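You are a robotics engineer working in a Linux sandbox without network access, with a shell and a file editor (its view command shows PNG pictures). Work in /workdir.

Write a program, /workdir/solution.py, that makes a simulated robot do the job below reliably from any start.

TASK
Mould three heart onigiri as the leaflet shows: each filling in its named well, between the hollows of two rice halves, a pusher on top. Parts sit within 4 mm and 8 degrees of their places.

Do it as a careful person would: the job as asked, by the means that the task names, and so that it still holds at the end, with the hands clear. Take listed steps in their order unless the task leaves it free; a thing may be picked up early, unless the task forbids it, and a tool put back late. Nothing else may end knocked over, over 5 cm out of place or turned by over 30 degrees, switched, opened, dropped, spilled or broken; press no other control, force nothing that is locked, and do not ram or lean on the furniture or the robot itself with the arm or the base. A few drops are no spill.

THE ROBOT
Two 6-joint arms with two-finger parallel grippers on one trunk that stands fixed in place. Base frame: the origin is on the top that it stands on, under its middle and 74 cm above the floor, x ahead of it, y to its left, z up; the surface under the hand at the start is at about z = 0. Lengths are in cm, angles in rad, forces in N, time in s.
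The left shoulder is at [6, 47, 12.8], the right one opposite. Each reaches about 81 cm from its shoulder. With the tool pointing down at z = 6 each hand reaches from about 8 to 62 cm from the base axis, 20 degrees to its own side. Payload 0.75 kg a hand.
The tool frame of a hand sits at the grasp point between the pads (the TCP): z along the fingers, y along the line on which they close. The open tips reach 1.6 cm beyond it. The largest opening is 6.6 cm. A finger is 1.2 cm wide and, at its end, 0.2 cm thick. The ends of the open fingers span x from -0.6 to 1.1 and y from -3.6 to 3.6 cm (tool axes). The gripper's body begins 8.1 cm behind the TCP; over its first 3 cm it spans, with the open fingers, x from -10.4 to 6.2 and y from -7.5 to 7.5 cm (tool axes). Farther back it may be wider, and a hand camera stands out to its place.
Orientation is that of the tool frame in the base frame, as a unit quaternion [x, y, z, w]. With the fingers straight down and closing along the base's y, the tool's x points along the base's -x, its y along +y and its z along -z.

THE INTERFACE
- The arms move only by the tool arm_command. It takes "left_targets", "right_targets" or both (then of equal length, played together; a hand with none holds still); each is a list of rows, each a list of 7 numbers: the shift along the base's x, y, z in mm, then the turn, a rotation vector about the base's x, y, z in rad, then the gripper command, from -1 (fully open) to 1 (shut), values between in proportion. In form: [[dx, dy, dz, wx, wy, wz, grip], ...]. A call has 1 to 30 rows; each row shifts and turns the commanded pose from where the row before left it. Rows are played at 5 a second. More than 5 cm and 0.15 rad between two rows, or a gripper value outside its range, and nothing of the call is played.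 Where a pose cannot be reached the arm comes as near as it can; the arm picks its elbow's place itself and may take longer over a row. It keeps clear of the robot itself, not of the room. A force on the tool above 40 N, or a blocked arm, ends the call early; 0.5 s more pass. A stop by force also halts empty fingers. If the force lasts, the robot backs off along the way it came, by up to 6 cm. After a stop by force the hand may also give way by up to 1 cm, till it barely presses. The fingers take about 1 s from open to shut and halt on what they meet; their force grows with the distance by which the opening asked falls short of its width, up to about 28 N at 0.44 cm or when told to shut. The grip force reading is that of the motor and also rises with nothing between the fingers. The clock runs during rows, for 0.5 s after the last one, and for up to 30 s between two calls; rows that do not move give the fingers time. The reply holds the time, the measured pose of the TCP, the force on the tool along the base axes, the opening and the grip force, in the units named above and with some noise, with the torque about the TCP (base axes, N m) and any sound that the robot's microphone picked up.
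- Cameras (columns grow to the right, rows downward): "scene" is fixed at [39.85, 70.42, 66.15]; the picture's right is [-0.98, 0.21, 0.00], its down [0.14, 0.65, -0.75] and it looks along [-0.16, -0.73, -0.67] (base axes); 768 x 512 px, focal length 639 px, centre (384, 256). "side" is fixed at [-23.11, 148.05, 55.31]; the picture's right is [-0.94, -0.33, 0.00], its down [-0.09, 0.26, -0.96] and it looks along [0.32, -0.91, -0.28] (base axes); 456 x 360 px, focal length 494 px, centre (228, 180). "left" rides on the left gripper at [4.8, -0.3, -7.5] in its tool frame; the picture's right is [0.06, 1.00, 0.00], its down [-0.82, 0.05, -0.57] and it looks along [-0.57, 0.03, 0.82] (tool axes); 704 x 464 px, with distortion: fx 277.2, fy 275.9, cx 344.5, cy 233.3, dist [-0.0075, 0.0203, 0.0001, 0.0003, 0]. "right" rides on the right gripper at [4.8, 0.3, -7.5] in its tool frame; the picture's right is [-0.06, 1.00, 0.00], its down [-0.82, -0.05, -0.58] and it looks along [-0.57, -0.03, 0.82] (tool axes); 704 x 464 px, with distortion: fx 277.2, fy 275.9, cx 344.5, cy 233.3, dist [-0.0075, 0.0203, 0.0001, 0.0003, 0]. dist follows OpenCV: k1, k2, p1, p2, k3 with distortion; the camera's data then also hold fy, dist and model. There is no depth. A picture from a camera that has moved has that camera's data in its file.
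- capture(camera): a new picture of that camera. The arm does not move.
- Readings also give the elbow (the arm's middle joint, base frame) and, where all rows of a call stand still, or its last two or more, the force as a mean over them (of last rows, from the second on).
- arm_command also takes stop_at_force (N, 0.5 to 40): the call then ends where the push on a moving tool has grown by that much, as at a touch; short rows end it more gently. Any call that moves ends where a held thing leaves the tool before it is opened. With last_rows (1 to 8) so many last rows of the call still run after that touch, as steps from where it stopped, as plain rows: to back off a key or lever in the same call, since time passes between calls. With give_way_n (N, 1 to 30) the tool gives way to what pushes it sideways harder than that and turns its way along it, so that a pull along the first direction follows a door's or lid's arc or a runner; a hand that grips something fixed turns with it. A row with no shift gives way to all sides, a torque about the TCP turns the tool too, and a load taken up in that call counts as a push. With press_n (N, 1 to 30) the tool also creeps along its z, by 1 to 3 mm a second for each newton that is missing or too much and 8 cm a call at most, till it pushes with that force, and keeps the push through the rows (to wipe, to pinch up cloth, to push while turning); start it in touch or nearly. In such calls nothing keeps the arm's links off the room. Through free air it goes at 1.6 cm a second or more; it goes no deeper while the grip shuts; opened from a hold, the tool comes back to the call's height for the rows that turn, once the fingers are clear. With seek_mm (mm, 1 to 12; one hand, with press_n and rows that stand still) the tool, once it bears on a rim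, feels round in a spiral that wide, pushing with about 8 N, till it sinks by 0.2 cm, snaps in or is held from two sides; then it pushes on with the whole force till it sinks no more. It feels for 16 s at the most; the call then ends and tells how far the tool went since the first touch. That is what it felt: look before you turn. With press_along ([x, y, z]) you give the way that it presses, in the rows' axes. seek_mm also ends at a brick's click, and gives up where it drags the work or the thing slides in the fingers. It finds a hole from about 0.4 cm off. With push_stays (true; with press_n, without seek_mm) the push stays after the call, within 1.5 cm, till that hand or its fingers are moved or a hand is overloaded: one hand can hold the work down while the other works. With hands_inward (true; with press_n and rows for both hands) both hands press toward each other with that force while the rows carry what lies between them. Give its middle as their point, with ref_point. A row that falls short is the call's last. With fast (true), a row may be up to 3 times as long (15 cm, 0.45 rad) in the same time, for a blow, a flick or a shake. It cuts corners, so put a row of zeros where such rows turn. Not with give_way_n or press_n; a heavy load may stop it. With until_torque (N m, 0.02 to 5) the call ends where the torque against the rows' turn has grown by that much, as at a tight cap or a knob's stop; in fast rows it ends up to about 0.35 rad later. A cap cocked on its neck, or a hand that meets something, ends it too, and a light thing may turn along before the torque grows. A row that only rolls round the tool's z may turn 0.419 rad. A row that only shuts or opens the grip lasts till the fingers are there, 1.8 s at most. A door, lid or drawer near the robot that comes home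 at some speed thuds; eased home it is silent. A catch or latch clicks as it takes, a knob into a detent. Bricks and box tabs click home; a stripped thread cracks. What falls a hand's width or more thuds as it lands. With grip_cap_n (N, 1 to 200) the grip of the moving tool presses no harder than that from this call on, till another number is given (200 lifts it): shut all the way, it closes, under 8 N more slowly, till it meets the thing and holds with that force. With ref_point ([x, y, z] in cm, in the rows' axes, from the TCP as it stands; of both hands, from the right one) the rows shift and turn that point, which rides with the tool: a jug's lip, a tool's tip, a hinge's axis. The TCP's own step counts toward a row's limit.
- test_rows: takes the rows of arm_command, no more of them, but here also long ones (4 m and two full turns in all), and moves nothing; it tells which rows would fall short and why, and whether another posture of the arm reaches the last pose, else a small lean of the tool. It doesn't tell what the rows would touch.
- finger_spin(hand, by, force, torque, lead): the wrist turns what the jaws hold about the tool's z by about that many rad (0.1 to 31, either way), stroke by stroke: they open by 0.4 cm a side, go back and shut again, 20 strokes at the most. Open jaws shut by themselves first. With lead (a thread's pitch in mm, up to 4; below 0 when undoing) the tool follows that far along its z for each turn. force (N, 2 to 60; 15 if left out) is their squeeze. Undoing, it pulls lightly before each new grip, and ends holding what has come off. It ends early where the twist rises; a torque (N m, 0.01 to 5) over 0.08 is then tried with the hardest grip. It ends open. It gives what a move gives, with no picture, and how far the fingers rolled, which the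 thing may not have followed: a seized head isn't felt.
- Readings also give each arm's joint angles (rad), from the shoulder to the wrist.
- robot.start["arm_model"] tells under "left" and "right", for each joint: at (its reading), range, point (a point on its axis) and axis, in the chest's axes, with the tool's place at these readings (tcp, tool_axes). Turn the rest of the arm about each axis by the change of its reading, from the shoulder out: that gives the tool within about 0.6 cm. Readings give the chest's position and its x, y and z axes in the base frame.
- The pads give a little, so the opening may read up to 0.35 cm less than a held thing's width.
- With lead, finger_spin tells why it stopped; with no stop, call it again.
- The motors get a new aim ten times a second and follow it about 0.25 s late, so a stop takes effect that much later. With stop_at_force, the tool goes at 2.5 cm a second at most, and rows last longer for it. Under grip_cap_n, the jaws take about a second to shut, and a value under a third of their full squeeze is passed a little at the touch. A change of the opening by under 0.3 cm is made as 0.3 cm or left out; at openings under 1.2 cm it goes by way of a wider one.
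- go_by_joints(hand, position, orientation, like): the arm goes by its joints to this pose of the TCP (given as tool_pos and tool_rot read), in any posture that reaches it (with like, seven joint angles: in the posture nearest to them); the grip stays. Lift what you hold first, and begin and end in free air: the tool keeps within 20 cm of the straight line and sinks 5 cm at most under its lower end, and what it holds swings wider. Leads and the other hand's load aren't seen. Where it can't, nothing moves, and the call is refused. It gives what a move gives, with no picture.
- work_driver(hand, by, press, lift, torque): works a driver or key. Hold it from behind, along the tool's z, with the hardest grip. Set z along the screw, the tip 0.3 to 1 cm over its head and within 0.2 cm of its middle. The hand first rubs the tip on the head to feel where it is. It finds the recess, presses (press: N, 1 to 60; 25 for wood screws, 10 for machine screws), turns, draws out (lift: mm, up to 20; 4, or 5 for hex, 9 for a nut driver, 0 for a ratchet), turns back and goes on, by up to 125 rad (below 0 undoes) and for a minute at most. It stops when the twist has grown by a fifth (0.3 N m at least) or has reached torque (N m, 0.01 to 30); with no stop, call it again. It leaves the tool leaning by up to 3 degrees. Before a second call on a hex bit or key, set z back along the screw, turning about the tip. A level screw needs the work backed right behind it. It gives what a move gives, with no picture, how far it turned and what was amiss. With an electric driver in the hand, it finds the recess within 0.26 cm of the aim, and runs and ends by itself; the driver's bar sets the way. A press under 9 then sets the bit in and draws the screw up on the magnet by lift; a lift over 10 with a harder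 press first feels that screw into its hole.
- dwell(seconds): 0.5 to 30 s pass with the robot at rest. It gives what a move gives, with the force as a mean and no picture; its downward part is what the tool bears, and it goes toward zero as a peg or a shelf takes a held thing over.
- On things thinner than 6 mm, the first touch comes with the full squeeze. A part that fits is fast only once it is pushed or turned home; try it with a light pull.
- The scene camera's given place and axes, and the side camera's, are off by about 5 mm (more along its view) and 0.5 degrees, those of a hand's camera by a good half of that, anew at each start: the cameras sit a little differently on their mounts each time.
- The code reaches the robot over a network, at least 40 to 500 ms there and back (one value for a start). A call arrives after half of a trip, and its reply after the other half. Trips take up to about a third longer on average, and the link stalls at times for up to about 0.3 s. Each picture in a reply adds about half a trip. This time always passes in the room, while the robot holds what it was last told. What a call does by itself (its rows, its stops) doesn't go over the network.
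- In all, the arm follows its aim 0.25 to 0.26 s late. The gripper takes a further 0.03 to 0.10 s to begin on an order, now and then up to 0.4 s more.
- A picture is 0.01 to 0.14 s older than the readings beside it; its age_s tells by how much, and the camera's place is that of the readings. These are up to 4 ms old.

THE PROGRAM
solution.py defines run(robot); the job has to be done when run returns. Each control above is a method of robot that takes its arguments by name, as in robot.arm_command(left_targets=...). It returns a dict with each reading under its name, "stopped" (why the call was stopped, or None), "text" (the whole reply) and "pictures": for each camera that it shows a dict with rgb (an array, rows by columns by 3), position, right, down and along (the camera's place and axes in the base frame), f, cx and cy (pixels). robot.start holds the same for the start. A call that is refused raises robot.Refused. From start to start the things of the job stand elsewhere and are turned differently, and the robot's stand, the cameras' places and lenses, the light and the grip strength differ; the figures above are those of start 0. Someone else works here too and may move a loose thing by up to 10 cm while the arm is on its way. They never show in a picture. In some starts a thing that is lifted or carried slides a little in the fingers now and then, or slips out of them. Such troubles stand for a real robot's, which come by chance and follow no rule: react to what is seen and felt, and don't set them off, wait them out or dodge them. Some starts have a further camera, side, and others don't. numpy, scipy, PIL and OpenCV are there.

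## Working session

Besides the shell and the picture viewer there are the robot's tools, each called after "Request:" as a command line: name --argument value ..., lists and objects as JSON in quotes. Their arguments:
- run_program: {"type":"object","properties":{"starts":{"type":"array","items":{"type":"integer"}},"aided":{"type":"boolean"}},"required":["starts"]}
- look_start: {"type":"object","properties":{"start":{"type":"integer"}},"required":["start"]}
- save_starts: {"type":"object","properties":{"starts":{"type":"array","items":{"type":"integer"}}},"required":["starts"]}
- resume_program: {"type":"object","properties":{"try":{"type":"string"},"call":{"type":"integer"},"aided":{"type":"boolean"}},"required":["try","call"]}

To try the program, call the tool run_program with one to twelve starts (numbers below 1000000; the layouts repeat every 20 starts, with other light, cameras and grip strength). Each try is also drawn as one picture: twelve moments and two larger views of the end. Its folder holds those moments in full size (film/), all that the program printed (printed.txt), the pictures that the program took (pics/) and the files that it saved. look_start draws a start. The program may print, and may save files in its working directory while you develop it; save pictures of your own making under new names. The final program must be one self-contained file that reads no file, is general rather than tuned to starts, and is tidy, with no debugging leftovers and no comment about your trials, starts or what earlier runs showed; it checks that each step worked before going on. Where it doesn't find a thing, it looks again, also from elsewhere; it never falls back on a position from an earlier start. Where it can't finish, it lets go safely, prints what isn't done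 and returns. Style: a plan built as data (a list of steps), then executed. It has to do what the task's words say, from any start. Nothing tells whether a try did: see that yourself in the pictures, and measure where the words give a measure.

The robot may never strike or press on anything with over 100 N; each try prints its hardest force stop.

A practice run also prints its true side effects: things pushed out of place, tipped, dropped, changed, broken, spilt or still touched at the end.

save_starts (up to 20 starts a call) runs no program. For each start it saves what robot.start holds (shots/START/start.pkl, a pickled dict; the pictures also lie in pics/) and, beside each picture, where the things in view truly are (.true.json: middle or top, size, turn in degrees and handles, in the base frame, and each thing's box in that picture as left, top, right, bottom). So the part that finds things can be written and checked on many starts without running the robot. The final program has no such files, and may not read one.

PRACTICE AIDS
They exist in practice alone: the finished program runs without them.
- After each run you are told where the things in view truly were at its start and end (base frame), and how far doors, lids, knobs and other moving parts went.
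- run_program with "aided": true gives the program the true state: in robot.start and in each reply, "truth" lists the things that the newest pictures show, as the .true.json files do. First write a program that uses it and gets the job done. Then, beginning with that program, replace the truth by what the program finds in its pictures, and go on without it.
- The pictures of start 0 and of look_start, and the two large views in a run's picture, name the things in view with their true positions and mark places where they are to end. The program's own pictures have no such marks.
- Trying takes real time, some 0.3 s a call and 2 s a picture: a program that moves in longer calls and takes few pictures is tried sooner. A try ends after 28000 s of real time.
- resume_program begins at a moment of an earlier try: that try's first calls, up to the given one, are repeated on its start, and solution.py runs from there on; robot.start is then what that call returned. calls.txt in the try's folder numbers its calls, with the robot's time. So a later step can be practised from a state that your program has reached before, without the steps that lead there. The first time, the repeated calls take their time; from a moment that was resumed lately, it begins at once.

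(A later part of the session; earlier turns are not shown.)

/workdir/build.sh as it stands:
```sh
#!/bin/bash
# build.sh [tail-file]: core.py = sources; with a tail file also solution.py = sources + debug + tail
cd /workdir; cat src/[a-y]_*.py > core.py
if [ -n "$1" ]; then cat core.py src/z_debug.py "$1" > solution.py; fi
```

```bash
cd /workdir && cat src/c_vision.py; cat tmp/drops.py; cat dev.py | head -120
```

```text
# ---------------------------------------------------------------- pictures

FINGER_EDGES = np.array([[[1.70, 2.50, -3.05], [0.83, 0.17, 1.80]],
                         [[0.83, 0.00, 1.80], [-0.22, 0.00, 1.80]],
                         [[-0.22, 0.00, 1.80], [-2.48, 0.66, -4.32]]])
FINGER_BODY = np.array([[1.7, 2.5, -3.05], [0.83, 0.17, 1.8], [0.83, 0, 1.8], [-0.22, 0, 1.8],
                        [-3.0, 0.8, -5.7], [1.5, 0.9, -7.0], [1.8, 6.0, -6.0], [2.35, 3.0, -4.1]])
EDGE_CONTRAST = 0.03
WORK_SPAN = (9, 49)
HUES = {name: np.float32(1.15 * np.cos(deg(hue - np.array([0, 120, 240]))))
        for name, hue in dict(plum=0, salmon=42, kelp=95, white=150, pink=290).items()}


def sample(image, pixels):
    flat = np.float32(pixels).reshape(len(pixels), -1, 2)
    values = cv2.remap(image, flat, None, cv2.INTER_LINEAR, borderMode=cv2.BORDER_REPLICATE)
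    return values.reshape(pixels.shape[:-1] + image.shape[2:])


def camera_pose(picture):
    axes = np.array([picture["right"], picture["down"], picture["along"]], float).T
    return frame(picture["position"], Rotation.from_matrix(axes).as_matrix())


def peaks(response, offsets):
    """The best offset of each row, the nearer ones preferred, and its response."""
    nearness = 1 - 0.4 * (offsets / offsets[-1]) ** 2
    k = np.clip((response * nearness).argmax(1), 1, len(offsets) - 2)
    a, b, c = (response[np.arange(len(k)), k + i] for i in (-1, 0, 1))
    fraction = np.clip(0.5 * (a - c) / np.minimum(a - 2 * b + c, -1e-6), -1, 1)
    return offsets[k] + fraction * (offsets[1] - offsets[0]), b


class View:
    """One picture of a hand's camera, with the best estimate of where that hand truly was."""

    def __init__(self, picture, tool, mount, opening):
        self.rgb = cv2.GaussianBlur(np.float32(picture["rgb"]), (0, 0), 0.8)
        self.focal = np.array([picture["f"], picture.get("fy", picture["f"])])
        self.centre = np.array([picture["cx"], picture["cy"]])
        self.lens = np.array(picture.get("dist", np.zeros(5)), float)
        self.tool, self.mount, self.opening = tool, mount, opening
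        self.tone = np.log(self.rgb + 20)
        self.cues = {name: self.tone @ weights for name, weights in HUES.items()}
        self.cues.update(pale=self.rgb.min(2) / 160, lip=+self.tone[..., 1], mouth=-self.tone[..., 1])
        self.fields = {}
        self.clear = self.clear_of_fingers()

    @property
    def camera(self):
        return self.tool @ self.mount

    def pixels(self, points):
        local = apply(inverse(self.camera), points)
        flat = np.clip(local[..., :2] / np.maximum(local[..., 2:], 0.2), -6, 6)
        x, y = flat[..., 0], flat[..., 1]
        k1, k2, p1, p2, k3 = self.lens
        r2 = np.minimum(x * x + y * y, 3.0)
        radial = 1 + r2 * (k1 + r2 * (k2 + r2 * k3))
        bent = np.stack([x * radial + 2 * p1 * x * y + p2 * (r2 + 2 * x * x),
                         y * radial + 2 * p2 * x * y + p1 * (r2 + 2 * y * y)], -1)
        return bent * self.focal + self.centre

    def slopes(self, points, normals):
        """Pixels along each picture normal for a cm of each point along the base axes."""
        base = self.pixels(points)
        return np.stack([((self.pixels(points + 0.01 * axis) - base) * normals).sum(1) / 0.01
                         for axis in (X, Y, Z)], 1)

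    def finger(self, points, sign):
        return apply(self.tool, (points + Y * self.opening / 2) * [1, sign, 1])

    def clear_of_fingers(self):
        """For each pixel, its distance from the fingers and from the picture's border."""
        free = np.zeros(self.rgb.shape[:2], np.uint8)
        free[2:-1, 1:-1] = 1
        for sign in (-1, 1):
            cv2.fillPoly(free, [np.int32(self.pixels(self.finger(FINGER_BODY, sign)))], 0)
        return cv2.distanceTransform(free, cv2.DIST_L2, 3)

    def contrast(self, pixels, normals):
        """The step in colour across each pixel, whichever way it goes."""
        return length(sample(self.tone, pixels + 1.5 * normals)
                      - sample(self.tone, pixels - 1.5 * normals))

    def sharpness(self, points, normals, shifts):
        """For each shift of an outline, how well it then lies on edges."""
        return np.minimum(self.contrast(self.pixels(points + shifts[:, None]), normals), 0.4).mean(1)

    def find_mount(self):
        """Corrects the camera's place on the hand by the fingers' edges; returns the support."""
        along = np.linspace(0.1, 0.9, 24)[:, None]
        lines = [self.finger(edge, sign) for sign in (-1, 1) for edge in FINGER_EDGES]
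        points = np.vstack([a + (b - a) * along for a, b in lines])
        ahead = np.vstack([a + (b - a) * (along + 0.01) for a, b in lines])
        normals = unit(self.pixels(ahead) - self.pixels(points))[:, ::-1] * [1, -1]

        def follow_fingers(shift):
            self.mount = frame(-shift @ self.tool[:3, :3]) @ self.mount

        shifts = lattice(*[(-0.84, 0.84, 15)] * 3)
        follow_fingers(shifts[self.sharpness(points, normals, shifts).argmax()])
        for reach in (4, 3, 2, 2):
            offsets = np.arange(-reach, reach + 0.1, 0.5)
            profile = self.pixels(points)[:, None] + offsets[:, None] * normals[:, None]
            misses, strength = peaks(self.contrast(profile, normals[:, None]), offsets)
            weights = np.sqrt(np.minimum(strength, 0.5) / (1 + (3 * misses / reach) ** 2))
            slopes = self.slopes(points, normals) * weights[:, None]
            follow_fingers(np.linalg.lstsq(slopes, misses * weights, rcond=None)[0])
        self.clear = self.clear_of_fingers()
        return np.mean((abs(misses) < 1) & (strength > 0.2))

    def silhouette(self, contour, pose):
        """The contour's outermost points in the picture, and their outward normals there."""
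        rings = apply(pose, contour.rings)
        pixels = self.pixels(rings)
        outward = contour.normals @ pose[:3, :3].T
        tangent = self.pixels(rings[-1] + 0.01 * np.cross(pose[:3, 2], outward)) - pixels[-1]
        normals = unit(tangent)[:, ::-1] * [-1, 1]
        ring, index = (pixels * normals).sum(-1).argmax(0), np.arange(len(normals))
        return rings[ring, index], normals

    def solids(self, things):
        """What may hide other things: each contour's pixels and its top."""
        solids = []
        for thing in things:
            for contour in thing.shape.contours:
                if contour.cue not in ("pink", "lip", "mouth"):
                    points = apply(thing.pose, contour.rings).reshape(-1, 3)
                    ahead = unit(points - self.camera[:3, 3]) @ self.camera[:3, 2] > 0.3
                    if ahead.sum() > 8:
                        solids.append((contour, thing, self.pixels(points[ahead]),
                                       points[:, 2].max()))
        return solids

    def outline(self, thing, solids, margin=4):
        """The thing's edge points that nothing hides, as (contour, points, normals)."""
        parts, total, own = [], 0, self.solids([thing])
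        for contour in thing.shape.contours:
            if contour.cue is None:
                continue
            points, normals = self.silhouette(contour, thing.pose)
            pixels, shown = self.pixels(points), np.ones(len(points), bool)
            for other, _, hull, top in own:
                if other is not contour:
                    behind = (points[:, 2] < top - 0.2) | (other.cue == contour.cue)
                    shown &= ~behind | (depth_inside(hull, pixels) < -margin)
            total += shown.sum()
            shown &= sample(self.clear, pixels) > margin
            for _, owner, hull, top in solids:
                behind = shown & (points[:, 2] < top - 0.2)
                if owner is not thing and behind.any():
                    shown &= ~behind | (depth_inside(hull, pixels) < -margin)
            if shown.any():
                parts.append((contour, points[shown], normals[shown]))
        thing.shown = sum(len(points) for _, points, _ in parts) / max(total, 1)
        return parts

    def edges(self, cue, points, normals, reach):
        """How far along its normal each point's edge lies, and whether there is one."""
        offsets = np.arange(-int(2 * reach) - 5, int(2 * reach) + 6) / 2
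        profile = self.pixels(points)[:, None] + offsets[:, None] * normals[:, None]
        sideways = (normals[:, ::-1] * [1, -1])[:, None]
        values = sum(sample(self.cues[cue], profile + k * sideways) for k in (-1.5, 0, 1.5)) / 3
        if cue == "lip":
            response = values[:, 5:-5] - np.maximum(values[:, :-10], values[:, 10:])
        else:
            response = values[:, 2:-8] - values[:, 8:-2]
        misses, strength = peaks(response, offsets[5:-5])
        return misses, strength > EDGE_CONTRAST * (1 if cue == "lip" else 2)

    def field(self, cue):
        """A blurred and levelled map of the cue's edges, to search in."""
        if cue not in self.fields:
            image = self.cues[cue]
            if cue == "lip":
                ridge = np.maximum(image - cv2.GaussianBlur(image, (0, 0), 2.5), 0)
                field = cv2.GaussianBlur(cv2.dilate(ridge / (ridge + 0.05), None), (0, 0), 1.5)
            else:
                soft = cv2.GaussianBlur(image, (0, 0), 2.0)
                slope = -np.dstack(np.gradient(soft)[::-1])
                field = slope / (length(slope)[..., None] + 0.03)
            field[self.clear < 3] = 0
            self.fields[cue] = np.float32(field)
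        return self.fields[cue]

    def search(self, thing, others, radius, swing):
        """Slides and turns a thing on its support to where its edges suit the picture best."""
        start, hiding = thing.pose, self.solids(others)
        step = max(2.5 * length(thing.at - self.camera[:3, 3]) / self.focal[0], radius / 12)
        count, turns = round(radius / step), round(swing * max(thing.shape.radius, 2) / 0.33)
        shifts = lattice(*[(-count * step, count * step, 2 * count + 1)] * 2, (0, 0, 1))
        shifts = shifts[length(shifts) <= radius + step / 2]
        best, least = start, np.inf
        for yaw in np.linspace(-swing, swing, 2 * turns + 1) if turns else [0]:
            thing.pose = moved(start, np.r_[0, 0, 0, Z * yaw])
            scores, count = np.zeros(len(shifts)), 10
            for contour, points, normals in self.outline(thing, hiding):
                values = sample(self.field(contour.cue), self.pixels(points[::2] + shifts[:, None]))
                scores += (values if values.ndim == 2 else (values * normals[::2]).sum(2)).sum(1)
                count += values.shape[1]
            costs = 0.03 * length(shifts) / radius - scores / count
            if costs.min() < least:
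                best, least = frame(shifts[costs.argmin()]) @ thing.pose, costs.min()
        thing.pose = best

    def measure(self, things, others, reach):
        """How far the edges lie off the outlines, and how that changes with hand and things."""
        solids, width = self.solids(things + others), 6 + 6 * len(things)
        rows, misses, shares = [np.zeros((0, width))], [[]], [np.zeros((0, len(things)))]
        for k, thing in enumerate(things):
            outline = self.outline(thing, solids)
            share = np.eye(len(things))[k] / max(sum(len(points) for _, points, _ in outline), 12)
            for contour, points, normals in outline:
                slopes = self.slopes(points, normals)
                noise = np.hypot(1, contour.roughness * length(slopes).mean())
                miss, found = self.edges(contour.cue, points, normals, max(reach, 2.5 * noise))
                points, slopes = points[found], slopes[found] / noise
                row = np.zeros((len(points), width))
                row[:, :6] = -np.c_[slopes, np.cross(points - self.tool[:3, 3], slopes)]
                row[:, 6 * k + 6:6 * k + 12] = np.c_[slopes, np.cross(points - thing.at, slopes)]
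                rows.append(row)
                misses.append(miss[found] / noise)
                shares.append(np.tile(share, (len(points), 1)))
        return np.vstack(rows), np.concatenate(misses), np.vstack(shares)

    def fit(self, things, expected, covariance, others):
        """Fits the hand and the things to the edges, given where they are expected and how surely.

        Returns what the picture adds to that prior, as the two terms of a Kalman update.
        """
        priors = [self.tool] + expected
        for reach in (8, 6, 4, 3, 2.5):
            rows, misses, shares = self.measure(things, others, reach)
            poses = [self.tool] + [thing.pose for thing in things]
            step = np.concatenate([gap(pose, prior) for pose, prior in zip(poses, priors)])
            misses = misses + rows @ step
            for scale in (reach, reach / 2, reach / 3, reach / 3):
                weighted = rows.T / (1 + ((misses - rows @ step) / scale) ** 2) / 2
                gain = np.linalg.solve(np.eye(len(step)) + weighted @ rows @ covariance, weighted)
                step = covariance @ gain @ misses
            self.tool, *poses = map(moved, priors, step.reshape(-1, 6))
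            for thing, pose, support in zip(things, poses, (abs(misses - rows @ step) < 1.8) @ shares):
                thing.pose, thing.support = pose, support
        return gain @ misses, gain @ rows

    def best_spin(self, thing):
        """By how much to turn a roundish thing so that its slight bulges suit the picture."""
        def misfit(spin):
            turned = Thing(thing.name, thing.shape, thing.pose @ upright(0, 0, 0, spin))
            rows, misses, _ = self.measure([turned], [], 7)
            rows = np.c_[rows[:, 6:8], np.ones(len(rows))]
            misses = misses - rows @ np.linalg.lstsq(rows, misses, rcond=None)[0]
            return (np.minimum(abs(misses), 2).sum() + 2) / (len(misses) + 1)

        return min(deg(np.arange(-180, 180, 10)), key=misfit)

    def spots(self, shape, others):
        """Places on the table where something of that shape's colour and size stands out."""
        x, y, _ = self.camera[:3, 3]
        plane = lattice((*WORK_SPAN, 161), (y - 30, y + 30, 241), (1.5, 1.5, 1)).reshape(241, 161, 3)
        free = self.clear.copy()
        for _, _, pixels, _ in self.solids(others):
            cv2.fillConvexPoly(free, cv2.convexHull(np.int32(pixels)), 0)
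        pixels = self.pixels(plane)
        seen = np.float32(sample(free, pixels) > 2)
        values = sample(self.cues[shape.contours[0].cue], pixels) * seen
        size, reach = min(shape.radius, 8) / 0.25, int((1.2 * shape.radius + 0.9) / 0.25)
        values, weights = (cv2.GaussianBlur(image, (0, 0), 0.3 * size) for image in (values, seen))
        values = np.where(seen, values / (weights + 1e-4), -9).astype(np.float32)
        ring = cv2.circle(np.zeros((2 * reach + 1,) * 2, np.uint8), (reach, reach), reach, 1)
        contrast = values - cv2.dilate(values, ring)
        chosen = (contrast > 0.08) & (contrast == cv2.dilate(contrast, np.ones((reach, reach))))
        return plane[chosen][np.argsort(-contrast[chosen])][:10]

    def mean(self, cue, thing, points):
        """The cue's mean over points given in the thing's frame."""
        return sample(self.cues[cue], self.pixels(apply(thing.pose, points))).mean()

    def trace(self, thing):
        """The very outline that this picture shows of a thing, as points and picture normals."""
        points, normals = [np.zeros((0, 3))], [np.zeros((0, 2))]
        for contour, near, outward in self.outline(thing, [], margin=6):
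            slopes = self.slopes(near, outward)
            reach = 3 + 2 * contour.roughness * length(slopes).mean()
            miss, found = self.edges(contour.cue, near, outward, reach)
            points.append((near + slopes * (miss / length(slopes) ** 2)[:, None])[found])
            normals.append(outward[found])
        return np.vstack(points), np.vstack(normals)

    def through(self, opening):
        """The same picture, with all but what shows through an opening masked."""
        view, inside = copy(self), np.zeros(self.clear.shape, np.uint8)
        cv2.fillPoly(inside, [np.int32(self.pixels(opening))], 1)
        view.clear = np.minimum(self.clear, cv2.distanceTransform(inside, cv2.DIST_L2, 3))
        view.fields = {}
        return view
import sys; sys.path.insert(0,'.')
from dev import *
np.set_printoptions(precision=2,sign='+',floatmode='fixed')
def drops(name):
    L,caps=loadrun(name); out=[]
    for r in rel(name):
        if not r['last'] or r['step'][0] not in FILLINGS: continue
        e=caps[r['i']]; f=caps[r['i']+1]; w=WELLS[r['step'][1]]
        def inm(cap,pred):
            T=[t for t in cap['r']['truth'] if 'foot_top_z' in t]; M=inverse(true_pose([t for t in T if 'mould' in t['name']][0]))
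            c=[(apply(M,t['centre'])-w,t) for t in T if pred(t['name'])]; c=[x for x in c if length(x[0][:2])<2]
            return c[0] if c else (np.full(3,np.nan),dict(tilt=-1,yaw=0))
        rice,_=inm(e,lambda n:'rice heart' in n); a,ta=inm(e,lambda n:n.startswith(r['step'][0])); b,tb=inm(f,lambda n:n.startswith(r['step'][0]))
        h=np.degrees(wrapped(heading_of(r['tool']))); ops=[x['r']['right_grip_width'] for x in L if e['n']<x['n']<f['n'] and x['call']=='arm_command']
        print(name[4:],r['step'][0][:4],'i%d'%r['i'],'h%4.0f t%2.0f'%(h,180-np.degrees(tilt_of(r['tool']))),'est',r['est'],'true',a,'tilt',ta['tilt'],'rice',rice[:2],'->',b,'tilt',tb['tilt'],'w %.2f'%r['w'],ops[0],'dyaw %d'%(tb['yaw']-ta['yaw']))
for n in sys.argv[1:]: drops(n)
import json,pickle,time
from core import *
import core
np.set_printoptions(precision=2,suppress=True,linewidth=200)
def nominal(side):
    s=1 if side=='left' else -1
    return frame([4.78,-0.3*s,-7.48],Rotation.from_euler('xyz',[-35.1,0,90-3.42*s],degrees=True).as_matrix())
def loadpic(path):
    d=json.load(open(path+'.json')); d['rgb']=cv2.imread(path+'.png')[...,::-1].copy(); return d
def mkview(pic,side,mount=None,opening=6.6):
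    return View(pic,camera_pose(pic)@inverse(nominal(side)),nominal(side) if mount is None else mount,opening)
def shape_of(n): return MOULD if 'mould' in n else None if 'tray' in n else RICE if 'rice' in n else PUSHER if 'pusher' in n else FILLINGS[n.split()[0]] if 'filling' in n else None
def true_things(truth):
    out=[]
    for t in truth:
        s=shape_of(t['name'])
        if s is None: continue
        T=Thing(t['name'],s,upright(*t['centre'][:2],t['foot_top_z'][0],deg(t['yaw']-(180 if t['tilt']>90 else 0)))); T.flip=t['tilt']>90; T.true=T.pose.copy(); out.append(T)
    return out
def truth(s): return json.load(open(f'/workdir/shots/{s%20}/pics/000_scene.true.json'))['things']
def draw(v,things,k=2,fingers=False,pic=None):
    im=cv2.resize(np.uint8(np.clip(v.rgb if pic is None else pic['rgb'],0,255)),None,fx=k,fy=k,interpolation=cv2.INTER_CUBIC); sol=v.solids(things)
    for t in things:
        for cue,P,N in v.outline(t,sol):
            for u in v.pixels(P): cv2.circle(im,tuple(int(round(x)) for x in (u+.5)*k-.5),1,(0,255,0) if t.support>0.5 else (0,0,255),-1)
    if fingers:
        for sg in (-1,1): cv2.polylines(im,[np.int32(v.pixels(v.finger(FINGER_BODY,sg))*k)],True,(255,255,0))
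    return im
def save(name,rgb): cv2.imwrite('/workdir/tmp/'+name+'.png',np.ascontiguousarray(rgb[...,::-1]))
def grid(ims,cols):
    ims=list(ims)+[np.zeros_like(ims[0])]*(-len(ims)%cols)
    return np.vstack([np.hstack(ims[i:i+cols]) for i in range(0,len(ims),cols)])
def startpkl(s): return pickle.load(open(f'/workdir/shots/{s%20}/start.pkl','rb'))
def chain_of(st,side):
    return Chain(st['arm_model'][side],frame(st['chest position'],Rotation.from_matrix(np.array(st['chest axes']).T).as_matrix()))
import glob,os
SHAPES={**core.SHAPES,"mould":MOULD}
def loadrun(name):
    L=pickle.load(open(f'/workdir/runs/{name}/log.pkl','rb')); caps=[e for e in L if e['call']=='capture']
    files=[f for f in sorted(glob.glob(f'/workdir/runs/{name}/pics/*.png')) if not os.path.basename(f).startswith('000')]
    for e,f in zip(caps,files): e['file']=f
    return L,caps
def picof(e):
    p=dict(e['pic']); p['rgb']=cv2.imread(e['file'])[...,::-1].copy(); return p
def viewof(e): return View(picof(e),e['tool'],e['mount'],e['opening'])
def thingsof(e):
    out=[]
    for d in e['things']:
        if d['name']=='tray': continue
        t=Thing(d['name'],SHAPES[d['name']],d['pose'].copy()); t.support=d['support']; t.held=d['held']; out.append(t)
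    return out
def label(im,s): cv2.putText(im,s,(4,16),0,.5,(255,255,0),1,cv2.LINE_AA); return im
def showcaps(name,idx,cols=2,k=1,out='v',crop=None):
    L,caps=loadrun(name); ims=[]
    for i in idx:
        e=caps[i]
        im=draw(viewof(e),thingsof(e),k,True,picof(e)) if 'things' in e else cv2.resize(picof(e)['rgb'],None,fx=k,fy=k)
        if crop: im=np.ascontiguousarray(im[int(crop[0]*k):int(crop[1]*k),int(crop[2]*k):int(crop[3]*k)])
        ims.append(label(im,f"{name} {i} n={e['n']} "+' '.join(e['where'][1:4])))
    save(out,grid(ims,cols)); return ims
def plots(series,cols=3,w=520,h=360,out='v'):
    ims=[]
    for title,sets in series:
        im=np.full((h,w,3),255,np.uint8); X_=np.concatenate([s[0] for s in sets]); Y_=np.concatenate([s[1] for s in sets])
        x0,x1,y0,y1=X_.min(),X_.max()+1e-9,Y_.min(),Y_.max()+1e-9
        f=lambda x,y:(int(40+(x-x0)/(x1-x0)*(w-50)),int(h-25-(y-y0)/(y1-y0)*(h-50)))
        for t in np.linspace(0,1,5):
            a=f(x0+t*(x1-x0),y0); cv2.line(im,a,(a[0],25),(225,)*3); cv2.putText(im,'%.3g'%(x0+t*(x1-x0)),(a[0]-15,h-8),0,.38,(0,0,0))
            a=f(x0,y0+t*(y1-y0)); cv2.line(im,a,(w-10,a[1]),(225,)*3); cv2.putText(im,'%.3g'%(y0+t*(y1-y0)),(0,a[1]+4),0,.38,(0,0,0))
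        for k,s in enumerate(sets):
            c=[(220,0,0),(0,0,220),(0,160,0),(200,120,0),(160,0,160),(0,160,160),(90,90,90)][k%7]; P=[f(x,y) for x,y in zip(s[0],s[1])]
            for p in P: cv2.circle(im,p,2,c,-1)
            if len(s)>2: cv2.polylines(im,[np.int32(P)],False,c)
        cv2.putText(im,title,(45,16),0,.5,(0,0,0)); ims.append(im)
    save(out,grid(ims,cols))
def torques(c,q,r,side):
    F=np.array(r.get(side+'_mean force',r[side+'_contact_force'])); return c.jacobian(q).T@np.r_[np.array(r[side+'_contact_force'])/100,r[side+'_ft_torque']]
def true_pose(t):
    flip=t['tilt']>90
    return upright(*t['centre'][:2],t['centre'][2]-t['size'][2]/2,deg(t['yaw']-180*flip))
def held_report(name,lo=0,hi=10**9,only=None):
    L,caps=loadrun(name)
    for i,e in enumerate(caps):
        if not lo<=e['n']<=hi or 'things' not in e: continue
        H=[d for d in e['things'] if d['held']]
        if not H or only and H[0]['kind']!=only: continue
        H=H[0]; T=[t for t in e['r']['truth'] if 'foot_top_z' in t]
        c=apply(H['pose'],Z*SHAPES[H['name']].height/2)
        M=[d for d in e['things'] if d['name']=='mould'][0]; TM=[t for t in T if 'mould' in t['name']]
        cand=[t for t in T if shape_of(t['name']) is SHAPES[H['name']]]
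        if not cand: print(i,e['n'],H['name'],'not in truth'); continue
        t=min(cand,key=lambda t:length(np.array(t['centre'])-c))
        atm='sight_mould' in e['where'] and TM
        if atm:
            est=apply(inverse(M['pose']),c); tr=apply(inverse(true_pose(TM[0])),t['centre']); err=apply(frame(axes=(inverse(e['tool'])@M['pose'])[:3,:3]),tr-est)
            w=min(WELLS.values(),key=lambda w:length((w-tr)[:2]))
            print(i,e['n'],H['name'][:6],'true',tr-w,'true-est',tr-est,'in tool',err,'tilt',t['tilt'],'est tilt %.0f'%np.degrees(tilt_of(H['pose'])),'sup %.2f w %.2f'%(e['held_support'],e['opening']),'msup %.2f'%M['support'])
        else: print(i,e['n'],H['name'][:6],e['where'][2],'dz %.2f'%(t['centre'][2]-c[2]),'tilt',t['tilt'],'sup %.2f w %.2f'%(e['held_support'],e['opening']))
def calls(name,lo,hi,what=None):
    L,caps=loadrun(name); idx={e['n']:i for i,e in enumerate(caps)}
    for e in L:
        if not lo<=e['n']<=hi: continue
        if e['call']=='print': print('     >>',e['text'][:200]); continue
        if 'r' not in e: continue
        r=e['r']; w=' '.join(x for x in e['where'] if x not in('send','follow','look','perform','carry_out','debug_run','run'))
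        if e['call']=='capture':
            s='PIC %d '%idx[e['n']]+(' corr '+str(gap(e['tool'],e['before']['tool'])*[1,1,1,57.3,57.3,57.3]) if 'before' in e else '')
        else:
            side='left' if 'left_targets' in e['kw'] else 'right'
            s='%2d rows'%len(e['kw'].get(side+'_targets',[]))+' %s w%.2f F%s'%(np.array(r[side+'_tool_pos']),r[side+'_grip_width'],np.array(r[side+'_contact_force']).round(0))+(' miss %s'%(e['miss'][:3]) if 'miss' in e else '')+(' err %s'%((e['settled']/TOLERANCE).round(1)) if 'settled' in e else '')+(' STOP' if r['stopped'] else '')
        tr=''
        if what and r.get('truth'):
            for t in r['truth']:
                if 'tilt' in t and what(t): tr+=' | %s %s y%.0f t%d'%(t['name'][:6],t['centre'],t['yaw'],t['tilt'])
        print(e['n'],'%.1f'%e['t'],w[:28].ljust(28),s,tr)

class Replay:
    """stands in for the robot: gives the logged pictures of a run"""
    def __init__(s,name):
        s.L,s.caps=loadrun(name); s.start=dict(s.L[0]['start']); s.start['pictures']={}
```

```bash
cd /workdir && cat tmp/t1.py; echo "STATE['verbose'] = False" > tmp/t3.py; rm tmp/t2.py; ./build.sh tmp/t3.py && python3 -c "import solution" && grep -c INJECT solution.py; ls runs | tail -30
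```

```text
0
006_start0
006_start1
006_start16
006_start2
006_start4
006_start8
007_start10
007_start13
007_start24
007_start3
007_start5
007_start7
008_start10
008_start13
008_start24
008_start3
008_start5
008_start7
009_start40
009_start41
009_start42
009_start46
009_start48
009_start49
009_start51
009_start52
009_start54
009_start55
009_start56
009_start57
```

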